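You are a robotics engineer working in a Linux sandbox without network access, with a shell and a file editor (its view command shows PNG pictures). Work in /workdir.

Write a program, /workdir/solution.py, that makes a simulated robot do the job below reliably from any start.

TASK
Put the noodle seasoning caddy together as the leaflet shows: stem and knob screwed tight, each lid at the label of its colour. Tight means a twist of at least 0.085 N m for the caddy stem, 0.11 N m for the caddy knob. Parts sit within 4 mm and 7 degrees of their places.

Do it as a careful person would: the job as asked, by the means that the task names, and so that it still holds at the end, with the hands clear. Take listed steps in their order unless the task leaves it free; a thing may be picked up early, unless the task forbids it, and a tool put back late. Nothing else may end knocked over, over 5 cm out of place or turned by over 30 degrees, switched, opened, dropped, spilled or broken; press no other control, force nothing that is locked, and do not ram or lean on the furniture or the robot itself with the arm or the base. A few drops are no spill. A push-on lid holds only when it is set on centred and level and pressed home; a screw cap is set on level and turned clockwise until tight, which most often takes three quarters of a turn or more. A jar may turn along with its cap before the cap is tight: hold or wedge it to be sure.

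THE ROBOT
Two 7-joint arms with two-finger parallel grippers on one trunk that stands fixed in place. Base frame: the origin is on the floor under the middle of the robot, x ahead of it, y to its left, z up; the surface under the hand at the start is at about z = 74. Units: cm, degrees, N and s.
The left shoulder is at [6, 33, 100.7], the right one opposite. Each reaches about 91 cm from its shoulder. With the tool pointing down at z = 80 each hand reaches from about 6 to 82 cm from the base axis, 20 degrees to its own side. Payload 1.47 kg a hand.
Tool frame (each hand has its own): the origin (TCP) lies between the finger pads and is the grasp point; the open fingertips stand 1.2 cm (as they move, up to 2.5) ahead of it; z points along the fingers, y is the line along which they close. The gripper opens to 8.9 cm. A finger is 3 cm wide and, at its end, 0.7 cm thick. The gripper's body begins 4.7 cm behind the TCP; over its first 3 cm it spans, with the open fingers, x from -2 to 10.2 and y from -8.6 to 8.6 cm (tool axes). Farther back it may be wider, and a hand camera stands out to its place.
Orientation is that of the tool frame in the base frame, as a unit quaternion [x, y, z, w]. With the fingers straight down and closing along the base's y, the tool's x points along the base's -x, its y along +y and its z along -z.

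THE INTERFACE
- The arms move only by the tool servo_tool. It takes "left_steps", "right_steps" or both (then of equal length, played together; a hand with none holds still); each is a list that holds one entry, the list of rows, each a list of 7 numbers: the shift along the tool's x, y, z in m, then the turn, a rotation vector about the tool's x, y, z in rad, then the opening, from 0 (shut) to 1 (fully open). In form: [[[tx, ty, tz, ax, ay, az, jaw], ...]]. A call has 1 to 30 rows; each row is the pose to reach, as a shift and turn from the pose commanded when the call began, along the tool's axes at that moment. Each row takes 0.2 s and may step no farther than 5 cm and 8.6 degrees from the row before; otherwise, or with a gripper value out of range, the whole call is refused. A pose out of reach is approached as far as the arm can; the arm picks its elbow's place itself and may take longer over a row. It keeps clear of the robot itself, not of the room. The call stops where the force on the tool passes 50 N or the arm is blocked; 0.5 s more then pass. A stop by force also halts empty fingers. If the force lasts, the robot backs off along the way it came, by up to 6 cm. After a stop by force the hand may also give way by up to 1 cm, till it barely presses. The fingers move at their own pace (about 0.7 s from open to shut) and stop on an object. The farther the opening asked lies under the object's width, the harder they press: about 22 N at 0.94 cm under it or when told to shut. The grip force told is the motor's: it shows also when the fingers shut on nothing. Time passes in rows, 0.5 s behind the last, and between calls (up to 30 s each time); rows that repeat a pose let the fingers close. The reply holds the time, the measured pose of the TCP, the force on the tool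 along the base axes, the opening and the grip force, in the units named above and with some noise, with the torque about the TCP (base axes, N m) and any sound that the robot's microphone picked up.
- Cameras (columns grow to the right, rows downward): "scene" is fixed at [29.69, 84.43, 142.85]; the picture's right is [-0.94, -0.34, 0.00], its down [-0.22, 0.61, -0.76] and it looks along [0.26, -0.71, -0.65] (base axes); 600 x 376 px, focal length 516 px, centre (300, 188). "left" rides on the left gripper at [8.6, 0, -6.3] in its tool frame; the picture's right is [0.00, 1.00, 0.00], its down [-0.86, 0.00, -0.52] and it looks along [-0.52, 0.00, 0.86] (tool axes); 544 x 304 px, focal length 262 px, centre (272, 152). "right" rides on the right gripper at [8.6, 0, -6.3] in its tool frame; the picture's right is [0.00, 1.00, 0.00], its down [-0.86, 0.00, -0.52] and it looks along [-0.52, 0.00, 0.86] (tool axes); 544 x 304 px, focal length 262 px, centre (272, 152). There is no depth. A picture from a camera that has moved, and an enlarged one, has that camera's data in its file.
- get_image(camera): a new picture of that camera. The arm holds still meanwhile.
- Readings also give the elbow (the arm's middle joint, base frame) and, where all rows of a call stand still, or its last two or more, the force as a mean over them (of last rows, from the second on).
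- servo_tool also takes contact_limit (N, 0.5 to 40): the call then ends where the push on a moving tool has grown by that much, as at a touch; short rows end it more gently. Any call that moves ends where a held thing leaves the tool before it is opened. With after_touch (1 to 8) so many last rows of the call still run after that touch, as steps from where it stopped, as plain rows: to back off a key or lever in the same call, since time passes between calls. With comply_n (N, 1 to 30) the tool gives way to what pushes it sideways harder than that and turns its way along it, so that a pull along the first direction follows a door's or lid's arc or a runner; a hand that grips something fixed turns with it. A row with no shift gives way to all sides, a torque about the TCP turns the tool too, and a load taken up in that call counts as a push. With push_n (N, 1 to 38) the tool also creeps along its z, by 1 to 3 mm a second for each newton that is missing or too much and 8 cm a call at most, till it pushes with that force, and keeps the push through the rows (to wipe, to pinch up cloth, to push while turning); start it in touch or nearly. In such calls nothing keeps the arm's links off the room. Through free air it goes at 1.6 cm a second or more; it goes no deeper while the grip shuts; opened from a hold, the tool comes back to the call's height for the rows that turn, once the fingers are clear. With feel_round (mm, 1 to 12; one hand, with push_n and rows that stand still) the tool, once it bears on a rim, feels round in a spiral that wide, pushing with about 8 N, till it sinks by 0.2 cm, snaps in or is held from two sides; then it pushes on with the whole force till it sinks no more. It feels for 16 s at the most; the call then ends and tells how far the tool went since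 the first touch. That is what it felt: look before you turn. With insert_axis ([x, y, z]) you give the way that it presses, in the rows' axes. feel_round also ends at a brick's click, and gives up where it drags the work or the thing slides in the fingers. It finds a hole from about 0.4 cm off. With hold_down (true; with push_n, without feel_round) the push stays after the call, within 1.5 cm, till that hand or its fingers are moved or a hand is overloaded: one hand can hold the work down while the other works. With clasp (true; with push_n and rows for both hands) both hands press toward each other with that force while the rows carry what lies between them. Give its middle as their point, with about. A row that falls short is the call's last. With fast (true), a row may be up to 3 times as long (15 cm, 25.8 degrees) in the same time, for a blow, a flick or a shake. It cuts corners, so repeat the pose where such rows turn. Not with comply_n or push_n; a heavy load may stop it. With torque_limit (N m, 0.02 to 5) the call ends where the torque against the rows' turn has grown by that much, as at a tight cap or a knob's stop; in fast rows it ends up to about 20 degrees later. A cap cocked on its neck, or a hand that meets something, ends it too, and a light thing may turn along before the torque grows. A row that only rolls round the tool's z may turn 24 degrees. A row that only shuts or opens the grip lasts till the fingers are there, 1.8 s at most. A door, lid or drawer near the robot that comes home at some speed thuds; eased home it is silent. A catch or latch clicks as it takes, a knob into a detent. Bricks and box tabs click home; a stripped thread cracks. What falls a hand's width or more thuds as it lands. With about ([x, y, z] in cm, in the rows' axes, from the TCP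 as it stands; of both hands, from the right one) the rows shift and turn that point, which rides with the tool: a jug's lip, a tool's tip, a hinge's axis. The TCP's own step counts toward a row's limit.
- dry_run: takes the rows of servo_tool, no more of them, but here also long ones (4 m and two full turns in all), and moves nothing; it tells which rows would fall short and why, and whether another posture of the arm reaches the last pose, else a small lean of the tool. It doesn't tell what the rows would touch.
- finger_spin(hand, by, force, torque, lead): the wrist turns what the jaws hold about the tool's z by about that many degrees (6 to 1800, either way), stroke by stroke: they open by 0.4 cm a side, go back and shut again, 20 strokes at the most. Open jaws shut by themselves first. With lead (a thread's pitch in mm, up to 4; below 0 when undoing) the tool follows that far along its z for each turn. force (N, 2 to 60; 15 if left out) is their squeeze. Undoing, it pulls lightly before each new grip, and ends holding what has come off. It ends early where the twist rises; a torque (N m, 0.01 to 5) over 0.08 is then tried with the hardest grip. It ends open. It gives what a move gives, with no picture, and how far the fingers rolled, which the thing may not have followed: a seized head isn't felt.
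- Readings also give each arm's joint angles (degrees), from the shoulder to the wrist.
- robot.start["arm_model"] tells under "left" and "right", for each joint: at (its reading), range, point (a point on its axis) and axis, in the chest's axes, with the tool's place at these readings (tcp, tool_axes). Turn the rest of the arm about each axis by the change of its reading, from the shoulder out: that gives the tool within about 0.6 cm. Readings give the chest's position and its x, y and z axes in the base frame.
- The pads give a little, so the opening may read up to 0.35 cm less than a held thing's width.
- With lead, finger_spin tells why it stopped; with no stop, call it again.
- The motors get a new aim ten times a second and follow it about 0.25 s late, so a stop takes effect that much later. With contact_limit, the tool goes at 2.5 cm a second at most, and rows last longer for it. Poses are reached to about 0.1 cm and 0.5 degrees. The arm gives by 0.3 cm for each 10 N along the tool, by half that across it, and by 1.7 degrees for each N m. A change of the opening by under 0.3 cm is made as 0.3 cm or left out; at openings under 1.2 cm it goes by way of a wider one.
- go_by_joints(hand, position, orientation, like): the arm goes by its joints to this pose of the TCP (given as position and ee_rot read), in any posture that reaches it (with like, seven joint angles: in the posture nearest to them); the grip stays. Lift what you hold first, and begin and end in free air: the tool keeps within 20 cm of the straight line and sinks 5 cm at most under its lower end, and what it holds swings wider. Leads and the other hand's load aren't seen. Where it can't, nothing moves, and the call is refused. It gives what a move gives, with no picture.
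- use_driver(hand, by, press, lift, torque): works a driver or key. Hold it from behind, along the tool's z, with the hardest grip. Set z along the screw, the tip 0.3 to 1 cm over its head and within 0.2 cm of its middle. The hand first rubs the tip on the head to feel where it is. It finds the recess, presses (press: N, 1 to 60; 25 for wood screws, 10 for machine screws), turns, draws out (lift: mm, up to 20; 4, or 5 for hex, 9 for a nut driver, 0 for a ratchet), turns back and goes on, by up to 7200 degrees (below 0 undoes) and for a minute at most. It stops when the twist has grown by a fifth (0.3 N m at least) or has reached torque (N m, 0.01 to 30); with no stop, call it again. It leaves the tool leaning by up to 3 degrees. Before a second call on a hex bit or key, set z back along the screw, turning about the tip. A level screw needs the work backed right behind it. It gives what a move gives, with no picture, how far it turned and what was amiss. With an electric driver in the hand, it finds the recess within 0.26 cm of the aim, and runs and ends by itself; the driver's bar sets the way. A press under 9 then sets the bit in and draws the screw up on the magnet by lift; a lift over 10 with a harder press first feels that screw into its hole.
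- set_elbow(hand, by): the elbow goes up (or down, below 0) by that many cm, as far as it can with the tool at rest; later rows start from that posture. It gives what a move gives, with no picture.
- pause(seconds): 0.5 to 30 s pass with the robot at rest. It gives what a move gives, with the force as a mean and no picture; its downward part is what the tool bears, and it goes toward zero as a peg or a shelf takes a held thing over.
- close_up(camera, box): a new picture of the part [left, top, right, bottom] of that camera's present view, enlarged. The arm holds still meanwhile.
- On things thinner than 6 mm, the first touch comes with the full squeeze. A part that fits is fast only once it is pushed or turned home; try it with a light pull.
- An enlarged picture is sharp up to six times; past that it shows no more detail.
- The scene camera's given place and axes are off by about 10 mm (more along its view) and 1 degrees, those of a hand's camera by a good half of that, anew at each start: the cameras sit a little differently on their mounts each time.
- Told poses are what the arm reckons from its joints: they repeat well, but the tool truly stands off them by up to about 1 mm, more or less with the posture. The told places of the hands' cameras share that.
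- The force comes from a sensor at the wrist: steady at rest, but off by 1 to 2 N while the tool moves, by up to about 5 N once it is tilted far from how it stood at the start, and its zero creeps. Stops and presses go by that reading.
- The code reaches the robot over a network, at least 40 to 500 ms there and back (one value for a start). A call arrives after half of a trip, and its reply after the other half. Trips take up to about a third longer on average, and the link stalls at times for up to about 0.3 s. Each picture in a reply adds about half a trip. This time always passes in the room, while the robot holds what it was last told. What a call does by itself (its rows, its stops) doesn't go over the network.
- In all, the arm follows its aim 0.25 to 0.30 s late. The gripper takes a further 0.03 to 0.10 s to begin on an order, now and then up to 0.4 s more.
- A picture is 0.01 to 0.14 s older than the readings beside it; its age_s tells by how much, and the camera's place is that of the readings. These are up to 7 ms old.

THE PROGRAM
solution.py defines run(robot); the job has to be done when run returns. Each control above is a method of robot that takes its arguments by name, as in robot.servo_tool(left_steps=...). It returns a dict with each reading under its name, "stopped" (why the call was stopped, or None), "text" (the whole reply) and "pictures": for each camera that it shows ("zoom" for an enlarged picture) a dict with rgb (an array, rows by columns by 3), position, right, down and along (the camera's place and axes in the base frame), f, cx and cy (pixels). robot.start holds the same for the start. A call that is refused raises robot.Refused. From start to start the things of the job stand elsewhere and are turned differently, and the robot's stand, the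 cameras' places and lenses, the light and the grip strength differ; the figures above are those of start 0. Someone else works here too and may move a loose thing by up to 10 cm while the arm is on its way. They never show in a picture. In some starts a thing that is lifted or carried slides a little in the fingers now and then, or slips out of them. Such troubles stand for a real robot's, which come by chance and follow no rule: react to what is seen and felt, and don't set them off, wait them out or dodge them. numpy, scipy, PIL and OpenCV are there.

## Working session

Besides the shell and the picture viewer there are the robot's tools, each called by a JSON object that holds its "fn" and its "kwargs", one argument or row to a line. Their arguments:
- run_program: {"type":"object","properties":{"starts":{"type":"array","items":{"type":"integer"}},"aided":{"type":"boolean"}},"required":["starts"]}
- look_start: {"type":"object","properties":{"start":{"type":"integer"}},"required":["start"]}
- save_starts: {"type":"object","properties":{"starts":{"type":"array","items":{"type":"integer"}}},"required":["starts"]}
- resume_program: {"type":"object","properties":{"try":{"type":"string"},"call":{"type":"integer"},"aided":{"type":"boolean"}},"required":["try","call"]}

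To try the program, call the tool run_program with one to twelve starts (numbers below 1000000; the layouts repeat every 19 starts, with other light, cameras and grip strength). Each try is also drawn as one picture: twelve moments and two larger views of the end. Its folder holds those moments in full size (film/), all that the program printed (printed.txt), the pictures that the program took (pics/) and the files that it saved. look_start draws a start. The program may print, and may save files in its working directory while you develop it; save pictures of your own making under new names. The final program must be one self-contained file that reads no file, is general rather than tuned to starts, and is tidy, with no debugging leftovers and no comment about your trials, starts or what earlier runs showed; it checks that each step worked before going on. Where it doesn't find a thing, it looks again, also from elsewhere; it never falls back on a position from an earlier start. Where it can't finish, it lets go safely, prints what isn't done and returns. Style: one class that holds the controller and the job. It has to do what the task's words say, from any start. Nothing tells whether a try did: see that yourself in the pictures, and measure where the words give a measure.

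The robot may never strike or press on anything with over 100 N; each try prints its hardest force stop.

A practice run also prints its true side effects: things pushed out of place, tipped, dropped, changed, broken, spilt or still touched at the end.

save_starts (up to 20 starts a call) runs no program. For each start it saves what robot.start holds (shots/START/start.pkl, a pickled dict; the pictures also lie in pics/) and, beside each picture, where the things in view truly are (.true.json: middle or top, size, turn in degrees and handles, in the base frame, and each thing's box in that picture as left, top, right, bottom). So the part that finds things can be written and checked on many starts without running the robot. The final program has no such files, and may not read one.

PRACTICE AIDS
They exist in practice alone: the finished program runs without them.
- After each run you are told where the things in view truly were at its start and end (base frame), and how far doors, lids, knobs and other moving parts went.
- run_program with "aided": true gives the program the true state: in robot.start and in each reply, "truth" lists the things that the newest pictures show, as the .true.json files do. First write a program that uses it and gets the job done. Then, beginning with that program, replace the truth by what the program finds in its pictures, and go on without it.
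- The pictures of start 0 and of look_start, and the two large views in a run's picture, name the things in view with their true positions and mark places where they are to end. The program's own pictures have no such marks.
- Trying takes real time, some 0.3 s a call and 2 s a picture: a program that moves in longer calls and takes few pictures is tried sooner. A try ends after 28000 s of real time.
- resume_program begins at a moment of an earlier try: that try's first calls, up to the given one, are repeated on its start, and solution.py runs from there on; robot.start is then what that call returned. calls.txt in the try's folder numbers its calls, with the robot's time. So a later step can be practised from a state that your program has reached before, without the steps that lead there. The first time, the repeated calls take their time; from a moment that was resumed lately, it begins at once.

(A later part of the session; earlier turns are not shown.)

```bash
cd /workdir && cat src/6_plan.py src/7_robot.py
```

```text
# ---------------------------------------------------------------- choosing grips

MARGINS = np.array([0.0, 0.1, 0.25, 0.5, 0.8, 1.2, 1.8])
FINE, FINE_CORNER, FINE_CELLS = 0.1, np.array([0.0, -65.0]), (1150, 1500)
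SPINS = np.array([frame(turn=angle * UP) for angle in range(0, 360, 10)])
BALL = np.vstack([circle(7 * np.cos(dip), -7 * np.sin(dip), 12) for dip in (0, 0.5, 1.0, 1.4)])

HOVER, ELBOW_LIMIT, BLOCK_SHIFT = 9.0, -37.0, 3.8
TWISTS = {"stem": 0.085, "knob": 0.11}
PUSHED = (*PAINTS, "spoon")
# For each part: how far above its seat it can first touch, and how far above it counts as in.
ENTRIES = {"stem": (1.1, 0.85), "knob": (1.1, 1.15), "pot": (1.5, 0.5), "lid": (0.8, 0.3), "spoon": (SPOON_LENGTH, 0.6)}
# For each part that stands: its width, and the heights at which the fingertips may take it, best first.
STANDING_GRIPS = {"stem": (1.6, [8.6]), "knob": (3.6, [1.0]), "pot": (5.4, [3.4, 4.4, 5.3]),
                  **dict.fromkeys(PAINTS, (5.5, [0.6]))}

# For each part that has fallen: where the fingertips take it, along the table from its origin and above the table.
FALLEN_GRIPS = {("stem", "lying"): (-8.0, 0.2), ("knob", "lying"): (-2.2, 0.9), ("knob", "upturned"): (0, 0.4),
                ("pot", "lying"): (-4.6, 1.7), ("pot", "upturned"): (0, 3.6),
                **{(paint, "upturned"): (0, 0.2) for paint in PAINTS}}
QUARTER_TURN = {"upturned": "lying", "lying": "standing"}


def columns(thing):
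    """Convex pieces that between them hold a thing."""
    if thing.kind == "leaflet":
        return [carry(thing.pose, lattice((0.53 * z - 0.8, 19.3), (-21, 21), [z])) for z in range(1, 28)]
    return solids_of(thing.kind, thing.pose) + [carry(thing.pose, loop) for _, loop in SHAPES[thing.kind].marks]


def skyline(pieces):
    """For each margin, a map of the height under which a point comes that close to one of the pieces."""
    maps = np.full((len(MARGINS) - 1, *FINE_CELLS), TABLE + 0.1, np.float32)
    for piece in sorted(pieces, key=lambda piece: piece[:, 2].max()):
        hull = cv2.convexHull(np.round((piece[:, :2] - FINE_CORNER) / FINE)[:, ::-1].astype(np.int32))
        for heights, margin in zip(maps, MARGINS[1:]):
            cv2.fillConvexPoly(heights, hull, piece[:, 2].max() + margin)
            cv2.polylines(heights, [hull], True, piece[:, 2].max() + margin, int(2 * margin / FINE))
    return maps


def clearance(sky, points):
    """The widest margin that each set of points keeps. What is clear also has a clear way straight up."""
    cells = np.round((points[..., :2] - FINE_CORNER) / FINE).astype(int).clip(0, np.array(FINE_CELLS) - 1)
    return MARGINS[(sky[:, cells[..., 0], cells[..., 1]] < points[..., 2]).all(axis=-1).sum(axis=0)]


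def carry_all(poses, points):
    return points @ poses[:, :3, :3].transpose(0, 2, 1) + poses[:, None, :3, 3]


def hand_clearance(hand, poses, fingers, sky, slack=0.0):
    """The margin that hand and wrist keep at each pose; none if the elbow swings out toward the wall."""
    arm = posture(hand, poses)
    wrist = (arm.joints[:, :, None] + BALL).reshape(len(poses), -1, 3)
    points = np.hstack([carry_all(poses, fingers), carry_all(poses, BODY) - 0.5 * UP, wrist])
    return clearance(sky, points) * (arm.elbow[:, 1] > ELBOW_LIMIT - slack)


def sight(sky, poses, thing):
    """For each tool pose, the share of a thing's pieces to which the camera has a free line."""
    points, lenses = pieces_of(thing)[:, None], (poses @ LENS)[:, None, None, :3, 3]
    return (clearance(sky, points + np.linspace(0.05, 0.7, 30)[:, None] * (lenses - points)) > 0).mean(axis=1)


def merits(hand, poses, fingers, sky):
    """How good these tool poses are, by the room round the hand and the ease of the arm; 0 is unfit."""
    arm, spare = posture(hand, poses), spare_reach(hand, poses)
    near = dot(arm.joints[:, 1] - SHOULDER[hand], arm.outward)[:, 0] < 16
    able = (spare > 0.8) & (abs(arm.roll) < 158) & (arm.bend > 20) & ~near
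    ease = (1 - 0.3 * ramp(abs(arm.roll), 110, 160) - 0.02 * abs(arm.roll) / 160
            - 0.2 * ramp(spare, 2.5, 0.8) - 0.3 * ramp(arm.bend, 40, 20))
    result = np.zeros(len(poses))
    if able.any():
        result[able] = ease[able] * np.sqrt(np.minimum(hand_clearance(hand, poses[able], fingers, sky), 1.2) / 1.2)
    return result


def repeats(poses, earlier):
    """For each tool pose, how many of the earlier ones are much like it, as seen from above."""
    marks = np.array([(0, 0, 0), (8, 0, -8)])
    return sum(np.linalg.norm((carry_all(poses, marks) - carry(pose, marks))[..., :2], axis=-1).max(axis=1) < 3.5
               for pose in earlier)


def pinch(point, width, lean, turn=0, side=0):
    """The tool with the ends of its pads at a point, its fingers swung toward +x by lean."""
    pose = frame(turn=(side, 0, 0)) @ tool_pose((0, 0, 0), turn, (lean, 0))
    toward_lower_corner = np.clip(-pose[2, 0] / 0.38, -0.9, 0.9)
    return shifted(pose, point - carry(pose, (toward_lower_corner, 0, fingertip(width))))


def above_table(poses, fingers):
    """The tool poses, raised as far as is needed to keep the fingers off the table."""
    poses = poses.copy()
    poses[..., 2, 3] += np.maximum(TABLE + 0.2 - (poses[..., 2, :3] @ fingers.T).min(axis=-1) - poses[..., 2, 3], 0)
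    return poses


def grip(pose, width, slack, worth, seats=False, short=0.0):
    """A way to hold a part. seats: it can be put in its place so, and is then let go that far short."""
    return SimpleNamespace(pose=pose, width=width, opening=width + slack, worth=worth - 0.15 * (slack <= 1),
                           seats=seats, short=short, fingers=finger_points(width + slack, width))


def standing_grips(kind):
    width, heights = STANDING_GRIPS[kind]
    return [grip(pinch((height + 0.012 * abs(lean)) * UP, width, lean), width, slack,
                 1 - 0.008 * abs(lean) - 0.08 * rank, lean == 0 or kind not in TWISTS)
            for rank, height in enumerate(heights) for lean in (0, 8, -8, 16, -16, 26, -26) for slack in (2.2, 1.0)]


def fallen_grips(kind, stance):
    """With the hand leaning well over, a part can be given a quarter turn; other grips only move it."""
    width, (along, height) = STANDING_GRIPS[kind][0], FALLEN_GRIPS[kind, stance]
    leans = (50, 58, 64, 42, 34, 0, 18, -18) + (-50, -58, -64, -42, -34) * (stance == "upturned")
    rest = np.linalg.inv(resting_pose(kind, stance))
    return [grip(rest @ above_table(pinch(np.array([along, 0, TABLE + height]), width, lean, turn, side),
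                                    finger_points(width)),
                 width, slack, 1 - 0.002 * abs(abs(lean) - 50) - 0.015 * abs(side))
            for lean in leans for turn in (0, 180) for side in (0, 12, -12) for slack in (2.2, 1.0)]


def cross_grip(along, height, width, slack, lean, turn, side, seats=False):
    """A grip across a spoon's head or shank, worth the less the less far the pads reach past its axis."""
    pose = pinch(np.array([along, 0, TABLE + height]), width, lean, turn, side)
    pose = np.linalg.inv(resting_pose("spoon", "lying")) @ above_table(pose, finger_points(width + slack, width))
    x, _, z = carry(np.linalg.inv(pose), np.outer(np.linspace(*(0.3, 1.7) if width > 1 else (-5, -1.1), 15), UP)).T
    purchase = np.max(fingertip(width) - z, where=abs(x) < 1.5, initial=0)
    skew = abs(wrap(2 * turn)) / 2
    worth = ramp(purchase, 0.2, 0.6) * (1 - 0.008 * abs(side) - 0.004 * abs(lean - 40 * seats) - 0.012 * skew)
    short = 0.2 - carry(pose, finger_points(width))[:, 2].min()
    return grip(pose, width, slack, worth * (1 if width > 1 else 0.75), seats, short)


def end_grip(aside, slack, turn, side):
    """A grip on the two ends of a spoon's head, with one finger just over the shank."""
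    pose = frame((-0.56, 0, TABLE + 1.42), (side, 0, 0)) @ tool_pose((0, aside, fingertip(2.8)), turn + 90)
    worth = 0.7 - 0.004 * abs(side) - 0.15 * abs(aside) - 0.004 * abs(wrap(2 * turn))
    return grip(np.linalg.inv(resting_pose("spoon", "lying")) @ pose, 2.8, slack, worth)


def spoon_grips():
    """With the hand leaning well over, a spoon can be turned upright. All manner of other grips can move it."""
    grips = [cross_grip(-1.2, 0, 2.5, slack, lean, 0, side, True)
             for lean in (40, 50, 32) for side in (0, 8, -8) for slack in (1.8, 0.9)]
    for index, spread in enumerate(np.random.default_rng(0).uniform(-1, 1, (700, 5))):
        along, height, lean, skew, side = spread * abs(spread) ** 0.3 * (1.15, 0.7, 45, 24, 38)
        slack, turn = (0.9, skew / 2.5) if index % 3 == 0 else (1.8, skew)
        grips += [cross_grip(along - 0.9, max(height, 0), 2.5, slack, lean, turn + 180 * (index % 2), side),
                  cross_grip(along + 3.5, 0, 0.3, slack, lean, turn + 180 * (index % 2), side),
                  end_grip(along, slack, turn / 2 + 180 * (index % 2), side)]
    return grips


@cache
def grips_for(kind, stance):
    """All ways to hold a part that rests so, best first."""
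    if kind == "spoon":
        grips = spoon_grips()
    elif kind == "block":
        grips = [grip(pinch(5.5 * UP, 6.0, lean, turn), 6.0, 2.2, 1 - 0.008 * abs(lean))
                 for lean in (0, 13, -13, 26, -26) for turn in (0, 180)]
    else:
        grips = standing_grips(kind) if stance == "standing" else fallen_grips(kind, stance)
    return sorted((way for way in grips if way.worth > 0.1), key=lambda way: -way.worth)


def sides(kind, stance):
    """The turns about its axis under which a thing offers the same grips."""
    return SPINS[:1] if stance == "lying" or kind == "block" else SPINS


def under(seat):
    """The seats that a seat rests on."""
    return [seat.base, *under(seat.base)] if seat and seat.base else []


def best_of(plans):
    return max(filter(None, plans), key=lambda plan: plan.worth, default=None)


# ---------------------------------------------------------------- the job

class CaddyBuilder:
    """The controller and the job. A step that goes wrong raises RuntimeError and is begun anew."""

    def __init__(self, robot):
        self.robot = robot
        self.readings = dict(robot.start)
        self.jaw = dict.fromkeys(HANDS, OPEN)
        self.mount = {hand: np.eye(4) for hand in HANDS}
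        self.white = {hand: table_colour(robot.start["pictures"][hand]["rgb"]) for hand in HANDS}
        self.calibrated = False
        self.parked = set()
        self.tray = None
        self.loose = []
        self.seats = []
        self.beyond_parts = None
        self.load = None
        self.block_slid = False
        self.setbacks = 0
        self.refuted = []
        self.tried = {hand: [] for hand in HANDS}

    # ---- controls

    def call(self, control, **arguments):
        reply = getattr(self.robot, control)(**arguments)
        self.readings.update(reply)
        load = self.load
        if load and ("left the tool" in (reply.get("stopped") or "")
                     or self.readings[load.hand + "_opening"] < load.way.width - 1.0):
            self.load = None
            raise RuntimeError(f"the {name_of(load.kind)} has left the fingers")
        return reply

    def tool(self, hand):
        pose = frame(self.readings[hand + "_position"])
        pose[:3, :3] = Rotation.from_quat(self.readings[hand + "_ee_rot"]).as_matrix()
        return pose

    def servo(self, hand, poses, **limits):
        """Plays these poses as rows, and gives the reason if the call is stopped."""
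        steps = np.linalg.inv(self.tool(hand)) @ np.array(poses)
        rows = np.column_stack([steps[:, :3, 3] / 100, Rotation.from_matrix(steps[:, :3, :3]).as_rotvec(),
                                np.full(len(steps), self.jaw[hand] / OPEN)])
        self.parked.discard(hand)
        return self.call("servo_tool", **{hand + "_steps": [rows.tolist()]}, **limits)["stopped"]

    def set_jaw(self, hand, opening):
        self.jaw[hand] = float(np.clip(opening, 0, OPEN))
        self.servo(hand, [self.tool(hand)] * 2)
        return self.readings[hand + "_opening"]

    def stations(self, hand, goal):
        """The tool's pose and the goal as rows of x, y, z, yaw and lean, the yaw unwound for the wrist."""
        roll = MIRROR[hand] * self.readings[hand + "_joint angles"][6]
        rows = []
        for pose in (self.tool(hand), goal):
            yaw, lean = yaw_and_lean(pose)
            arm = posture(hand, pose)
            stays = not rows or abs(wrap(yaw - rows[0][3])) < 12
            unwound = bearing(arm.outward) + (roll if stays else arm.roll)
            rows.append([*pose[:3, 3], unwound + wrap(yaw - unwound), *lean])
        return np.array(rows)

    def follow(self, hand, start, end, stride=4.0, **limits):
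        """Goes straight from one station to another, starting and ending gently."""
        step = end - start
        length = max(np.linalg.norm(step[:3]) / stride, (abs(step[3]) + np.linalg.norm(step[4:])) / 8)
        calls = int(length / 23) + 1
        share = np.linspace(0, 1, int(1.25 * length / calls) + 2)[1:]
        share -= 0.2 * np.sin(2 * np.pi * share) / (2 * np.pi)
        for index in range(calls):
            stopped = self.servo(hand, station_poses(hand, start + np.outer((index + share) / calls, step)), **limits)
            if stopped:
                return stopped
        return None

    def move(self, hand, goal, stride=4.0):
        stopped = self.follow(hand, *self.stations(hand, goal), stride)
        if stopped:
            raise RuntimeError(f"the {hand} hand was {stopped}")

    def rise(self, hand, height, stride=4.0):
        self.move(hand, shifted(self.tool(hand), height * UP), stride)

    def settle(self, hand, goal, point=(0, 0, 0)):
        """Moves to a pose nearby, till a point that rides with the tool is exactly in its place."""
        for _ in range(3):
            self.move(hand, goal, 2.0)
            if np.linalg.norm(carry(self.tool(hand), point) - carry(goal, point)) < 0.05:
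                return

    def feel_down(self, hand, depth, stride=0.2, force=4.0):
        """Lowers the tool that far at most. Tells whether it touched something."""
        goal = shifted(self.tool(hand), -depth * UP)
        return bool(self.follow(hand, *self.stations(hand, goal), stride, contact_limit=force))

    def press(self, hand, force):
        """Pushes straight down with that force, whichever way the tool leans."""
        if angle_between(self.tool(hand)[:3, 2], -UP) < 10:
            self.servo(hand, [self.tool(hand)] * 5, push_n=force)
        else:
            self.feel_down(hand, 0.8, 0.06, force - 2)

    def wiggle_in(self, hand):
        """Feels round under a light push till what bears on an edge sinks in."""
        tool = self.tool(hand)
        self.servo(hand, [tool] * 5, push_n=8, feel_round=3, insert_axis=(-tool[2, :3]).tolist())

    def jump(self, hand, goal):
        """Goes by the joints, high over the table, and ends with the elbow up."""
        if self.tool(hand)[2, 3] < HIGH - 1:
            self.rise(hand, HIGH - self.tool(hand)[2, 3])
        arm = posture(hand, goal)
        like = [-MIRROR[hand] * bearing(arm.outward), 10, 0, 100, 0, 70, MIRROR[hand] * arm.roll]
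        self.parked.discard(hand)
        stopped = self.call("go_by_joints", hand=hand, position=goal[:3, 3].tolist(), like=np.array(like).tolist(),
                            orientation=Rotation.from_matrix(goal[:3, :3]).as_quat().tolist())["stopped"]
        if stopped:
            raise RuntimeError(f"the {hand} hand was {stopped}")

    def park(self, hand):
        if hand not in self.parked:
            self.jump(hand, PARKS[hand])
            self.set_jaw(hand, 2.0)
            self.parked.add(hand)

    def raise_elbow(self, hand):
        """An elbow that has drifted sideways could meet a wall, and cramps the wrist."""
        elbow = self.readings[hand + "_elbow"] - SHOULDER[hand]
        if abs(np.cross(posture(hand, self.tool(hand)).outward, elbow)[2]) > (3 if hand == "right" else 5):
            self.call("set_elbow", hand=hand, by=15)

    def route(self, hand, goal, fingers):
        """Stations that lead up as far as is needed to clear everything, across, and down to the goal.

        Where the straight way is barred at any height, they swing out over the middle of the table.
        The right hand gets more of them, so that its elbow is set before it has drifted far.
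        """
        sky, (start, end) = self.room(hand, slack=2.0), self.stations(hand, goal)
        among_things = np.where(sky < 190, sky, TABLE)
        vias = [np.r_[(start + end)[:3] / 2, start[3:] + turned * (end - start)[3:]] for turned in (0.5, 0, 1)]
        for via in vias:
            via[:2] += 12 * unit((55, 5) - via[:2])
        for stops in ([start, end], *([start, via, end] for via in vias)):
            for level in np.arange(min(start[2], end[2]), 120, 1.5):
                raised = np.maximum(stops, np.where(np.arange(6) == 2, level, -np.inf))
                poses = station_poses(hand, np.vstack(np.linspace(raised[:-1], raised[1:], 50)))
                room = hand_clearance(hand, poses, fingers, sky, slack=1.5)
                if self.load:
                    cargo = np.vstack(solids_of(self.load.kind, self.load.pose))
                    room = np.minimum(room, clearance(among_things, carry_all(poses, cargo) - 0.8 * UP))
                if room.min() == MARGINS[-1]:
                    legs = np.linspace(raised[:-1], raised[1:], 3 if hand == "right" else 1, endpoint=False, axis=1)
                    return [start, *legs.reshape(-1, 6), raised[-1], end]
        raise RuntimeError(f"the {hand} hand has no free way")

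    def travel(self, hand, goal, opening=None):
        """Goes by a free route to the goal, and comes down to it with that opening."""
        self.park(OTHER[hand])
        self.tried[hand].append(goal)
        now = self.readings[hand + "_opening"]
        stops = self.route(hand, goal, finger_points(now, now if opening is None else opening))
        for start, end in zip(stops, stops[1:]):
            if end is stops[-1] and opening is not None and abs(opening - now) > 0.2:
                self.set_jaw(hand, opening)
            if abs(end - start).max() > 0.05:
                gently = (start is stops[0] or end is stops[-1]) and min(start[2], end[2]) < 100
                stopped = self.follow(hand, start, end, 1.0 if gently else 4.0)
                if stopped:
                    raise RuntimeError(f"the {hand} hand was {stopped}")
                self.raise_elbow(hand)
        if angle_between(self.tool(hand)[:3, 0], goal[:3, 0]) > 3 or gap(self.tool(hand)[:, 3], goal[:, 3]) > 1:
            raise RuntimeError(f"the {hand} hand fell short")
        self.tried[hand].pop()

    def rate(self, hand, poses, fingers, sky):
        """The merits of tool poses, halved for each time that much the same has been tried before."""
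        return merits(hand, poses, fingers, sky) * 0.5 ** repeats(poses, self.tried[hand])

    def look(self, hand, at=None, radius=None):
        """A picture from the hand's camera, enlarged round a point if one is given."""
        tool = self.tool(hand)
        blockers = [carry(tool, solid) for solid in finger_solids(self.readings[hand + "_opening"])]
        if at is None:
            picture = self.call("get_image", camera=hand)["pictures"][hand]
        else:
            wide = self.robot.start["pictures"][hand]
            x, y, z = carry(np.linalg.inv(tool @ LENS @ self.mount[hand]), at)
            size = np.array(wide["rgb"].shape[1::-1])
            half = size / 2 * np.clip(2 * radius * wide["f"] / z / size[1], 1 / 6, 1)
            middle = np.clip(wide["f"] * np.array([x, y]) / z + (wide["cx"], wide["cy"]), half, size - half)
            box = np.r_[middle - half, middle + half].round().astype(int).tolist()
            picture = self.call("close_up", camera=hand, box=box)["pictures"]["zoom"]
        return make_view(picture, hand, self.white[hand], self.mount[hand], blockers)
```

```bash
cd /workdir && cat src/8_look.py
```

```text
    # ---- knowing where things are

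    def things(self):
        """Everything on the table, the parts that are in their places included."""
        placed = [seat for seat in self.seats if seat.filled]
        return [self.tray] * bool(self.tray) + self.loose + placed

    def room(self, hand, *without, slack=0.0):
        """The skyline that a hand has to clear: the things, the parked hand, and a possible wall at the right."""
        things = self.things()
        places = [thing.pose for thing in things] + ([self.load.origin] if self.load else [])
        wall = min([-33] + [place[1, 3] for place in places]) - 12 - slack
        arm = np.array([(x, y, 200.0) for x, y in PARKED_ARMS[OTHER[hand]]])
        fences = [lattice((0, 114), (-64, wall), [200]), arm - slack * np.array([1, MIRROR[hand], 0])]
        return skyline(fences + [piece for thing in things if not any(thing is other for other in without)
                                 for piece in columns(thing)])

    def place_tray(self, pose):
        self.tray.pose = pose
        for seat in self.seats:
            seat.pose = pose @ seat.place

    def sweep(self, shift):
        """Pictures of the whole table from above."""
        views = []
        for hand in ("right", "left"):
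            self.park(OTHER[hand])
            for x, y in SURVEY[hand] + np.array(shift):
                yaw = bearing(np.array([x, y, 0]) - SHOULDER[hand])
                self.jump(hand, within_reach(hand, tool_pose((x, y, 110), yaw, 28 * heading(yaw)[:2]), 1.5))
                if self.jaw[hand] < OPEN:
                    self.set_jaw(hand, OPEN)
                views.append(self.look(hand))
        return views

    def find_tray(self, views):
        """Finds the tray, with the parts that it holds, where it was or else anywhere."""
        def fit_at(pose):
            hiders = [solid for seat in self.seats if seat.filled for solid in solids_of(seat.kind, pose @ seat.place)]
            return fit(views, "tray", pose, on_table(0.4, 2), hiders)

        fits = [fit_at(self.tray.pose)] if self.seats else []
        if not fits or fits[0].support < 0.6:
            guesses = candidates(views, *caddy_probes(self.seats) if self.seats else PROBES["tray"])
            fits += [fit_at(resting_pose("tray", "standing", *place)) for score, place in guesses
                     if score > 0.85 * guesses[0][0] > 0]
        best = best_fit(fits) if fits else None
        if not best or best.support < (0.4 if self.calibrated else 0.15):
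            return False
        self.tray = self.tray or thing_at("tray", best.pose)
        self.place_tray(best.pose)
        return True

    def review_seats(self, views):
        """Sees which pots have their lids and which lids their spoons: one may have dropped in or come out."""
        for seat in reversed(self.seats):
            covered = any(other.filled and other.base is seat for other in self.seats)
            if seat.kind in PUSHED and seat.base.filled and not covered:
                seat.filled = is_there(views, seat, [other for other in self.seats if other.filled], seat.filled)
                seat.done &= seat.filled

    def recognise(self, views):
        """Renews the list of things from these views, and gives the kinds that they don't show."""
        for view in views:
            view.pose = view.told @ self.mount[view.hand]
        if not self.find_tray(views):
            return ["tray"]
        self.review_seats(views)
        wanted = Counter(["leaflet", "block", *PARTS]) - Counter(seat.kind for seat in self.seats if seat.filled)
        sure, self.loose = [thing for thing in self.loose if thing.checked], []
        found = find_all(views, wanted.elements(), self.things(), self.refuted, self.calibrated, self.setbacks > 0)
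        for thing in found:
            same = [old for old in sure if old.kind == thing.kind and gap(heart_of(old), heart_of(thing)) < 0.7]
            self.loose.append(same[0] if same else thing)
        return list((wanted - Counter(thing.kind for thing in self.loose)).elements())

    def survey(self):
        """Finds all things anew, looking from other places too if some are missing or have been mistaken."""
        views = []
        for index, shift in enumerate(((0, 0), (-7, -9), (-5, 9))):
            views += self.sweep(shift)
            if not self.calibrated and not {"tray", "leaflet"} & set(self.recognise(views)):
                for hand in HANDS:
                    self.calibrate(hand)
                self.calibrated = True
            if self.calibrated and index >= min(len(self.refuted), 2) and not self.recognise(views):
                break
        if not self.calibrated:
            raise RuntimeError("the tray and the leaflet aren't both to be seen")
        if not self.seats:
            self.lay_out_seats(views)

    def calibrate(self, hand):
        """Measures how the hand's camera sits, on the tray or on the lids, whichever lies better for it."""
        marks = [thing for thing in self.things() if thing.kind in (PAINTS if hand == "right" else ["tray"])]
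        target = min(marks or [self.tray], key=lambda thing: gap(thing.pose[:, 3], (46, -5)))
        middle, outward = target.pose[:3, 3] + 1.5 * UP, bearing(target.pose[:3, 3] - SHOULDER[hand])
        views, sky, yields = [], self.room(hand), np.arange(0, 30, 4)
        for roll, distance, lean, way in CALIBRATION:
            leans = lean * heading(outward + way)[:2] - np.outer(yields, heading(outward)[:2])
            poses = np.array([viewpoint(middle, outward + roll, lean, distance) for lean in leans])
            poses = within_reach(hand, poses, 1.0)
            worth = self.rate(hand, poses, finger_points(OPEN), sky) * 0.96 ** yields
            if worth.any():
                self.travel(hand, poses[worth.argmax()], OPEN)
                views.append(self.look(hand, middle, 10.5))
        marks = [thing for thing in marks + [target] * (not marks) if gap(thing.pose[:, 3], middle) < 14]
        mount = camera_mount(views, marks, self.things())
        if mount is None:
            raise RuntimeError(f"the {hand} camera's views don't agree")
        self.mount[hand] = mount

    def lay_out_seats(self, views):
        """The places of all parts, in the leaflet's order."""
        rings = list(zip(RINGS, label_colours(views, self.tray.pose)))
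        places = [("stem", TRAY_TOP * UP), ("knob", (TRAY_TOP + STEM_SHOULDER) * UP)]
        places += [("pot", ring) for ring, _ in rings]
        places += [(paint, ring + (POT_HEIGHT - LID_PLUG) * UP) for ring, paint in rings]
        places += [("spoon", ring + (POT_HEIGHT - LID_PLUG + LID_HEIGHT) * UP) for ring, _ in rings]
        for kind, place in places:
            below = [seat for seat in self.seats if gap(seat.place[:, 3], place) < 1]
            self.seats.append(SimpleNamespace(kind=kind, place=frame(place), base=below[-1] if below else None,
                                              filled=False, done=False, turned=0))
        self.place_tray(self.tray.pose)
        self.beyond_parts = outside([middle_of(thing) for thing in self.things()])
        for thing in self.loose:
            thing.checked = thing.kind != "spoon"

    def refit(self, thing, view, shift):
        """Corrects a thing's place from a close view, and tells whether the view shows it."""
        hiders, freedoms = hiders_of(thing, self.things()), sliding(thing, shift)
        if self.load:
            hiders += solids_of(self.load.kind, self.load_pose())
        if thing.kind in PAINTS:  # its size tells how far off it is better than its height does
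            freedoms = np.vstack([freedoms, anyhow(0.12, 0)[2]])
        result = fit([view], thing.kind, thing.pose, freedoms, hiders)
        if result.support > 0.4:
            thing.pose = shifted(result.pose, (thing.pose[2, 3] - result.pose[2, 3]) * UP)
        return result.support > 0.4

    def inspect(self, thing):
        """Looks closely at a thing from the two sides from which it shows best."""
        middle, options = pieces_of(thing).mean(axis=0), {}
        for hand in HANDS:
            outward = heading(bearing(middle - SHOULDER[hand]))[:2]
            poses = np.array([viewpoint(middle, yaw, lean * heading(yaw)[:2] + reach * outward, 27)
                              for yaw in range(0, 360, 30) for lean in (0, 18) for reach in (0, 15, 30)])
            worth = self.rate(hand, poses, finger_points(OPEN), self.room(hand))
            options[hand] = poses, worth * (0.02 + sight(self.room(hand, thing), poses, thing) ** 2)
        hand = max(HANDS, key=lambda hand: np.sort(options[hand][1])[-12:].mean() * (0.8 if hand in self.parked else 1))
        (poses, worth), views = options[hand], []
        lenses = (poses @ LENS)[:, :3, 3]
        for _ in range(2):
            best = worth.argmax()
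            if not worth[best]:
                raise RuntimeError(f"the {name_of(thing.kind)} is out of reach")
            self.travel(hand, poses[best], OPEN)
            views.append(self.look(hand, middle, 8.5 if thing.kind == "stem" else 6.5))
            worth *= 0.05 + ramp(np.linalg.norm(lenses - lenses[best], axis=1), 3, 16)
        result = identify(views, thing, hiders_of(thing, self.things()))
        heart = heart_of(thing_at(thing.kind, result.pose))
        twin = any(other.kind == thing.kind and gap(heart_of(other), heart) < 1.5
                   for other in self.loose if other is not thing)
        if twin or result.support < (0.42 if thing.kind == "pot" else 0.58):
            self.refuted.append(thing)
            raise RuntimeError(f"the {name_of(thing.kind)} isn't where it seemed to be")
        thing.pose = result.pose
        if thing.kind == "pot" and stance_of(thing) == "standing" and not self.feels_open(thing):
            thing.pose = thing.pose @ turned_over("pot")
        thing.checked = True

    def feels_open(self, pot):
        """Feels with the shut fingers whether a pot's upper end is its mouth."""
        tools = np.vstack([pot.pose @ SPINS @ pinch((POT_HEIGHT - 0.7) * UP, 0, lean) for lean in (0, 13, 26)])
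        worth = {hand: self.rate(hand, tools, finger_points(0), self.room(hand, pot)) for hand in HANDS}
        hand = max(HANDS, key=lambda hand: worth[hand].max() * (0.8 if hand in self.parked else 1))
        if not worth[hand].any():
            return True
        self.travel(hand, shifted(tools[worth[hand].argmax()], 3 * UP), 0)
        touched = self.feel_down(hand, 3, 0.3)
        self.rise(hand, 4, 1.5)
        return not touched

    def load_pose(self):
        return self.tool(self.load.hand) @ self.load.pose

    def see_load(self):
        """Measures how the held part sits in the fingers, and tells whether it showed there."""
        load, tool, pose = self.load, self.tool(self.load.hand), self.load_pose()
        corners = np.vstack(solids_of(load.kind, pose))
        views = [self.look(load.hand, middle_of(thing_at(load.kind, pose)), 1.2 + 0.5 * np.ptp(corners, axis=0).max())]
        if load.kind == "stem":
            views.append(self.look(load.hand, pose[:3, 3], 2.6))
        result = fit_held(views, load.kind, pose, tool)
        if result.support > 0.3:
            load.pose = np.linalg.inv(tool) @ result.pose
        return result.support > 0.3

    def see_tray(self, hand):
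        """Follows the tray, which shifts as it is worked on and may have been moved."""
        view = self.look(hand)
        view.blockers += solids_of(self.load.kind, self.load_pose())
        if not self.find_tray([view]):
            raise RuntimeError("the tray isn't where it was")
```

```bash
cd /workdir && cat src/9_job.py
```

```text
    # ---- planning

    def plan(self, thing, goals, goal_worth=1.0, seat=None):
        """The best hand and grip for taking a thing to one of the goal poses, or None."""
        best, stance = None, stance_of(thing)
        for hand in HANDS:
            sky = self.room(hand, thing, *under(seat))
            for way in grips_for(thing.kind, stance):
                enough, worth = best.worth if best else 0, way.worth
                if worth <= enough or seat and not way.seats:
                    continue
                tools = above_table(thing.pose @ sides(thing.kind, stance) @ way.pose, way.fingers)
                taking = self.rate(hand, tools, way.fingers, sky)
                if worth * taking.max() <= enough:
                    continue
                taking *= 0.3 + 0.7 * sight(sky, shifted(tools, HOVER * UP), thing)
                ends = shifted(goals, way.short * bool(seat) * UP) @ way.pose
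                ends = ends if seat else above_table(ends, way.fingers)
                putting = goal_worth * self.rate(hand, ends, way.fingers, sky)
                worth *= taking.max() * putting.max()
                if worth > enough:
                    best = SimpleNamespace(worth=worth, hand=hand, way=way, thing=thing, seat=seat,
                                           side=SPINS[taking.argmax()], goal=goals[putting.argmax()])
        return best

    def free_places(self, thing, stance):
        """Poses on the table for a thing, each with its worth by the room round it and the way to it."""
        cells = np.argwhere(self.beyond_parts[::10, ::10] == 0) * 10
        poses = np.array([resting_pose(thing.kind, stance, *CORNER + CELL * cell, yaw)
                          for cell in cells for yaw in (range(0, 360, 30) if stance == "lying" else [0])])
        footprint = carry_all(poses, corners_of(thing.kind)[::4])[..., :2]
        bare = (self.room("left")[0] < TABLE + 0.2).astype(np.uint8)
        room = FINE * cv2.distanceTransform(bare, cv2.DIST_L2, 3)
        room = room[tuple(((footprint - FINE_CORNER) / FINE).astype(int).T)]
        beyond = self.beyond_parts[tuple(((footprint - CORNER) / CELL).astype(int).clip(0, np.array(CELLS) - 1).T)]
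        distances = np.linalg.norm(poses[:, :3, 3] - thing.pose[:3, 3], axis=1)
        worth = ramp(room.min(axis=0), 0.7, 4) * (beyond.max(axis=0) < 2) * (1 - 0.006 * distances)
        return poses[worth > 0], worth[worth > 0]

    def plan_moving(self, thing, stance):
        """A plan for setting a thing down in that stance, at a place from which it can well be taken on."""
        poses, worth = self.free_places(thing, stance)
        if len(poses) and stance in STANCES[thing.kind]:
            way, sky = grips_for(thing.kind, stance)[0], self.room("left", thing)
            worth *= 0.05 + np.max([merits("left", poses @ side @ way.pose, way.fingers, sky)
                                    for side in sides(thing.kind, stance)[::6]], axis=0)
        spins = sides(thing.kind, stance)[::3]
        best = np.argsort(-worth)[:240 // len(spins)]
        goals = (poses[best, None] @ spins).reshape(-1, 4, 4)
        return self.plan(thing, goals, np.repeat(worth[best], len(spins))) if len(best) else None

    def plan_advance(self, thing, seat):
        """A plan for seating a part, or for turning it toward upright if it has fallen."""
        if stance_of(thing) == STANCES[thing.kind][0]:
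            return self.plan(thing, seat.pose @ SPINS, seat=seat)
        return self.plan_moving(thing, QUARTER_TURN[stance_of(thing)])

    def plan_shifting(self, things):
        return best_of(self.plan_moving(thing, stance_of(thing)) for thing in things)

    def plan_sliding(self, part):
        """A plan for sliding the spoon block a little away from a part beside it, if it is still in its place."""
        for block in (thing for thing in self.loose if thing.kind == "block" and not self.block_slid):
            along, across, _ = carry(np.linalg.inv(block.pose), middle_of(part))
            goal = block.pose @ frame((0, -BLOCK_SHIFT * np.sign(across), 0))
            footprint = carry(goal, lattice(range(-9, 10), range(-3, 4), [0.5]))
            if abs(along) < 15 and abs(across) < 13 and clearance(self.room("right", block), footprint) > 0.25:
                return self.plan(block, goal[None])
        return None

    def next_plan(self, seats):
        """What to move next so that one of these seats gets its part."""
        kinds = {seat.kind for seat in seats}
        for thing in self.loose:
            if not thing.checked and thing.kind in STANCES:
                self.inspect(thing)
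        parts = [thing for thing in self.loose if thing.kind in kinds]
        if not parts:
            raise RuntimeError(f"no {name_of(seats[0].kind)} is to be seen")
        clearing = self.plan_shifting([thing for thing in self.loose if is_propped(thing) and not thing.moved])
        if clearing:
            return clearing
        direct = best_of(self.plan_advance(part, seat) for part in parts for seat in seats if part.kind == seat.kind)
        if direct and direct.worth > 0.3 or direct and direct.thing.moved and direct.worth > 0.1:
            return direct
        shifting = self.plan_shifting([part for part in parts if not part.moved] or parts)
        if direct and not (shifting and shifting.worth > 2 * direct.worth and "spoon" in kinds):
            return direct
        neighbours = [thing for thing in self.loose if thing.kind in STANCES and thing.kind not in kinds
                      and min(gap(middle_of(thing), middle_of(part)) for part in parts) < 11]
        plan = shifting or self.plan_shifting(neighbours)
        if not plan or plan.worth < 0.08:
            plan = best_of(map(self.plan_sliding, parts)) or plan
        if not plan:
            raise RuntimeError(f"no grip reaches the {name_of(seats[0].kind)}")
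        return plan

    # ---- handling

    def take(self, plan):
        """Picks a part up. Gives up, to plan anew, if a last close look shows that there is no room for the grip."""
        hand, way, thing = plan.hand, plan.way, plan.thing
        thing.pose = thing.pose @ plan.side
        self.travel(hand, within_reach(hand, shifted(thing.pose @ way.pose, HOVER * UP)), way.opening)
        view = self.look(hand)
        for other in self.things():
            if gap(middle_of(other), middle_of(thing)) < 22 and not is_there([view], other, self.things(), True):
                other.checked = False
                raise RuntimeError(f"the {name_of(other.kind)} has been moved")
        sky, size = self.room(hand, thing), np.ptp(corners_of(thing.kind), axis=0).max()
        thing.checked = False
        self.tried[hand].append(thing.pose @ way.pose)
        seen = self.refit(thing, self.look(hand, middle_of(thing), 1.5 + size / 2), 0.4)
        if not seen and sight(sky, self.tool(hand)[None], thing)[0] > 0.5:
            raise RuntimeError(f"the {name_of(thing.kind)} isn't where it was")
        goal = above_table(thing.pose @ way.pose, way.fingers)
        if not hand_clearance(hand, goal[None], way.fingers, sky, slack=1.0)[0]:
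            thing.checked = True
            return False
        self.settle(hand, shifted(goal, 0.6 * HOVER * UP), (0, 0, 2))
        if self.feel_down(hand, self.tool(hand)[2, 3] - goal[2, 3], 0.45) and self.tool(hand)[2, 3] > goal[2, 3] + 0.25:
            raise RuntimeError(f"the fingers met something on their way to the {name_of(thing.kind)}")
        held = abs(self.set_jaw(hand, 0) - way.width) < (0.45 if plan.seat else 0.9)
        pose = np.linalg.inv(self.tool(hand)) @ thing.pose
        if thing.kind == "spoon":  # the pads turn it into line with them
            pose = frame(turn=-wrap(4 * bearing(pose[:3, 2])) / 4 * UP) @ pose
        if held and way.width < 1:
            self.rise(hand, HOVER, 1.0)
            view = self.look(hand, middle_of(thing), 6)
            held = fit([view], thing.kind, thing.pose, sliding(thing, 0.3)).support < 0.6
        if not held:
            self.set_jaw(hand, way.opening)
            raise RuntimeError(f"the fingers missed the {name_of(thing.kind)}")
        self.loose = [other for other in self.loose if other is not thing]
        self.load = SimpleNamespace(hand=hand, kind=thing.kind, way=way, origin=thing.pose, pose=pose)
        return True

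    def let_go(self):
        """Opens the fingers, and gives the pose in which the part is left."""
        pose, load, self.load = self.load_pose(), self.load, None
        self.set_jaw(load.hand, load.way.width + 1.0)
        return pose

    def tool_for(self, pose, lift=0.0):
        """The tool's pose that has the held part at this pose, or that much above it."""
        return shifted(pose, lift * UP) @ np.linalg.inv(self.load.pose)

    def set_down(self, goal):
        """Sets the held part on the table."""
        hand, kind = self.load.hand, self.load.kind
        self.travel(hand, within_reach(hand, self.tool_for(goal, 4)))
        if self.load.way.width > 1:
            self.see_load()
        self.move(hand, self.tool_for(goal, 3), 1.0)
        self.feel_down(hand, 3.8, 0.3, 3.0)
        x, y = self.let_go()[:2, 3]
        self.loose.append(thing_at(kind, shifted(goal, (x - goal[0, 3], y - goal[1, 3], 0)), moved=True))
        self.rise(hand, HOVER, 1.5)

    def slide_to(self, goal):
        """Slides the held spoon block along the table."""
        hand, self.block_slid = self.load.hand, True
        self.move(hand, shifted(self.tool(hand), BLOCK_SHIFT * unit(goal[:3, 3] - self.load.origin[:3, 3])), 0.5)
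        self.loose.append(thing_at("block", self.let_go()))
        self.rise(hand, HOVER, 1.5)

    def best_spin(self, seat, spin):
        """Which way round the held part goes in most easily. The way chosen before is kept if it will do."""
        load = self.load
        tools = self.tool_for(seat.pose @ SPINS, load.way.short)
        worth = self.rate(load.hand, tools, load.way.fingers, self.room(load.hand, *under(seat)))
        if seat.kind in TWISTS:
            worth *= ramp(abs(posture(load.hand, tools).roll - 110), 150, 0)
        if not worth.any():
            raise RuntimeError(f"the {name_of(seat.kind)} can't be put in its place with this grip")
        return worth.argmax() if spin is None or worth[spin] < 0.5 * worth.max() else spin

    def aim(self, seat, lift):
        """Holds the part that high over its seat, by sight."""
        hand, spin = self.load.hand, None
        for _ in range(4):
            spin = self.best_spin(seat, spin)
            self.travel(hand, within_reach(hand, self.tool_for(seat.pose @ SPINS[spin], lift + 2.5)))
            if not self.see_load():
                raise RuntimeError(f"the {name_of(seat.kind)} doesn't show in the fingers")
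            if seat.kind != "spoon":
                self.see_tray(hand)
            if gap(self.load_pose()[:, 3], seat.pose[:, 3]) < 1.5 and angle_between(self.load_pose()[:3, 2], UP) < 3:
                break
        if seat.kind == "spoon":
            self.move(hand, self.tool_for(seat.pose @ SPINS[spin], lift + 0.3), 1.0)
            self.see_load()
        if seat.kind in ("knob", "spoon"):
            if self.refit(seat.base, self.look(hand, seat.pose[:3, 3], 4.5), 0.12 if seat.kind == "knob" else 0.3):
                seat.pose[:2, 3] = seat.base.pose[:2, 3]
            elif seat.kind == "spoon":
                raise RuntimeError(f"the {name_of(seat.base.kind)} isn't where it was")
        lower_end = carry(self.load.pose, corners_of(seat.kind)[:, 2].min() * UP)
        self.settle(hand, self.tool_for(seat.pose @ SPINS[spin], lift), lower_end)

    def fit_in(self, seat):
        """Lowers the held part into its seat, feeling for the way in if it lands on the edge."""
        hand, (entry, leeway) = self.load.hand, ENTRIES.get(seat.kind, ENTRIES["lid"])

        def height():
            return self.load_pose()[2, 3] - seat.pose[2, 3] - self.load.way.short

        for attempt in range(3):
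            self.aim(seat, entry + 0.6)
            if seat.kind == "spoon":
                self.feel_down(hand, height(), 0.25, 2.5)
            else:
                self.feel_down(hand, height() + 0.5)
                if height() > leeway or attempt:
                    self.wiggle_in(hand)
                self.press(hand, 5 if seat.kind in TWISTS else 9)
            if height() < leeway:
                return
            self.rise(hand, entry + 1 - height(), 1.0)
        raise RuntimeError(f"the {name_of(seat.kind)} won't go into its place")

    def start_thread(self, seat):
        """Gives the held part its first turn about its own axis, so that it stands when it is let go."""
        hand, width = self.load.hand, self.load.way.width
        seat.pose[:2, 3], self.load = self.load_pose()[:2, 3], None
        tool = np.linalg.inv(seat.pose) @ self.tool(hand)
        self.servo(hand, [seat.pose @ frame(turn=-angle * UP) @ tool for angle in range(8, 241, 8)], push_n=5)
        self.set_jaw(hand, width + 0.8)

    def screw_tight(self, hand, seat):
        """Spins a part down its thread and tries it with a measured twist. One that binds too early is cocked."""
        (width, (height,)), needed = STANDING_GRIPS[seat.kind], TWISTS[seat.kind]
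        yaw = yaw_and_lean(self.tool(hand))[0]
        self.settle(hand, pinch(seat.pose[:3, 3] + (height + 0.5) * UP, width, 0, yaw))
        for _ in range(6):
            if abs(self.set_jaw(hand, 0) - width) > 0.5:
                seat.filled = False
                raise RuntimeError(f"the {name_of(seat.kind)} isn't in its place")
            reply = self.call("finger_spin", hand=hand, by=1080, force=15, torque=1.2 * needed, lead=1)
            self.jaw[hand] = self.readings[hand + "_opening"]
            seat.turned += abs(reply["fingers rolled"])
            if reply["stopped"] and seat.turned > 720 and self.twist(hand, 1.5 * needed) > 1.25 * needed:
                return
        raise RuntimeError(f"the {name_of(seat.kind)} doesn't come tight")

    def twist(self, hand, torque):
        """Turns the part clockwise up to that torque, bearing down so that the tray stays. Gives the torque reached."""
        here, opening = self.tool(hand), self.jaw[hand]
        if posture(hand, here).roll < -100:
            self.move(hand, here @ frame(turn=-90 * UP))
        self.set_jaw(hand, 0)
        self.rise(hand, -0.25)
        rest, reached = self.readings[hand + "_moment"][2], 0.0
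        for _ in range(45):
            self.servo(hand, [self.tool(hand) @ frame(turn=0.8 * UP)] * 2)
            reached = max(reached, self.readings[hand + "_moment"][2] - rest)
            if reached > torque:
                break
        self.set_jaw(hand, opening)
        return reached

    def push_home(self, hand, seat):
        """Presses on a part's top with the shut fingers, and feels by its height whether it is home."""
        self.rise(hand, 4.5, 1.5)
        self.set_jaw(hand, 0)
        points = carry(self.tool(hand), finger_points(0))
        tip = points[points[:, 2] < points[:, 2].min() + 0.15].mean(axis=0) * (1, 1, 0) + points[:, 2].min() * UP
        home = shifted(self.tool(hand), seat.pose[:3, 3] + corners_of(seat.kind)[:, 2].max() * UP - tip)
        self.settle(hand, shifted(home, 1.6 * UP))
        self.feel_down(hand, 2.4)
        if self.tool(hand)[2, 3] > home[2, 3] + 0.2:
            self.wiggle_in(hand)
        if not -0.5 < self.tool(hand)[2, 3] - home[2, 3] < 0.25:
            raise RuntimeError(f"the {name_of(seat.kind)} isn't home")

    def make_fast(self, hand, seat):
        (self.screw_tight if seat.kind in TWISTS else self.push_home)(hand, seat)
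        seat.done = True
        self.rise(hand, HOVER, 1.5)

    def return_to(self, seat, hand="left"):
        """Goes back to a part that is in its seat, to make it fast."""
        width, (height, *_) = STANDING_GRIPS[seat.kind] if seat.kind in TWISTS else (2.5, [SPOON_HEAD])
        tools = seat.pose @ SPINS @ pinch((height + 0.5) * UP, width, 0)
        goal = tools[self.rate(hand, tools, finger_points(width + 2), self.room(hand, seat, *under(seat))).argmax()]
        self.travel(hand, within_reach(hand, shifted(goal, 4.5 * UP)), width + 2)
        if seat.kind in TWISTS and self.feel_down(hand, 4.5, 0.45):
            raise RuntimeError(f"the fingers met something on their way to the {name_of(seat.kind)}")
        self.make_fast(hand, seat)

    def carry_out(self, plan):
        hand, seat = plan.hand, plan.seat
        if not self.take(plan):
            return
        if seat:
            self.fit_in(seat)
            seat.filled = True
            if seat.kind in TWISTS:
                self.start_thread(seat)
            else:
                self.let_go()
            if seat.kind in ("stem", "knob", "spoon"):
                self.make_fast(hand, seat)
            else:
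                seat.done = True
                self.rise(hand, HOVER, 1.5)
        elif plan.thing.kind == "block":
            self.slide_to(plan.goal)
        else:
            self.set_down(plan.goal)

    # ---- the whole job

    def free_hands(self):
        """Puts back what is held, and opens any fingers that may still be on something."""
        if self.load and not self.attempt(self.set_down, self.load.origin) and self.load:
            self.feel_down(self.load.hand, self.tool(self.load.hand)[2, 3] - TABLE, 0.45, 3.0)
            self.let_go()
        for hand in HANDS:
            if self.jaw[hand] == 0:
                self.set_jaw(hand, self.readings[hand + "_opening"] + 1.0)

    def open_seats(self):
        """The unfinished seats of the leaflet's first step that has any; of like ones, the farthest."""
        for kinds in (["stem"], ["knob"], ["pot"], PAINTS, ["spoon"]):
            seats = [seat for seat in self.seats if seat.kind in kinds and not seat.done]
            seats.sort(key=lambda seat: (not seat.filled, -gap(seat.pose[:, 3], SHOULDER["left"])))
            if seats:
                return seats[:1] if len(kinds) == 1 else seats
        return []

    def work(self):
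        """Looks where everything is, goes on with the job from there, and looks it over at the end."""
        self.free_hands()
        self.survey()
        for _ in range(50):
            seats = self.open_seats()
            if not seats:
                return
            if seats[0].filled:
                self.return_to(seats[0])
            else:
                self.carry_out(self.next_plan(seats))
            if not self.open_seats():
                self.survey()

    def attempt(self, step, *arguments):
        """Runs a step, and tells whether it went through."""
        try:
            step(*arguments)
        except (RuntimeError, self.robot.Refused) as trouble:
            print("Setback:", trouble)
            self.setbacks += 1
            return False
        return True

    def build(self):
        while self.setbacks < 16 and not self.attempt(self.work):
            pass
        self.attempt(self.free_hands)
        for hand in HANDS:
            self.attempt(self.park, hand)
        missing = [seat.kind for seat in self.seats if not seat.done] if self.seats else PARTS
        print("Not done: " + ", ".join(map(name_of, missing)) if missing else "The caddy is put together.")


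def run(robot):
    CaddyBuilder(robot).build()
```

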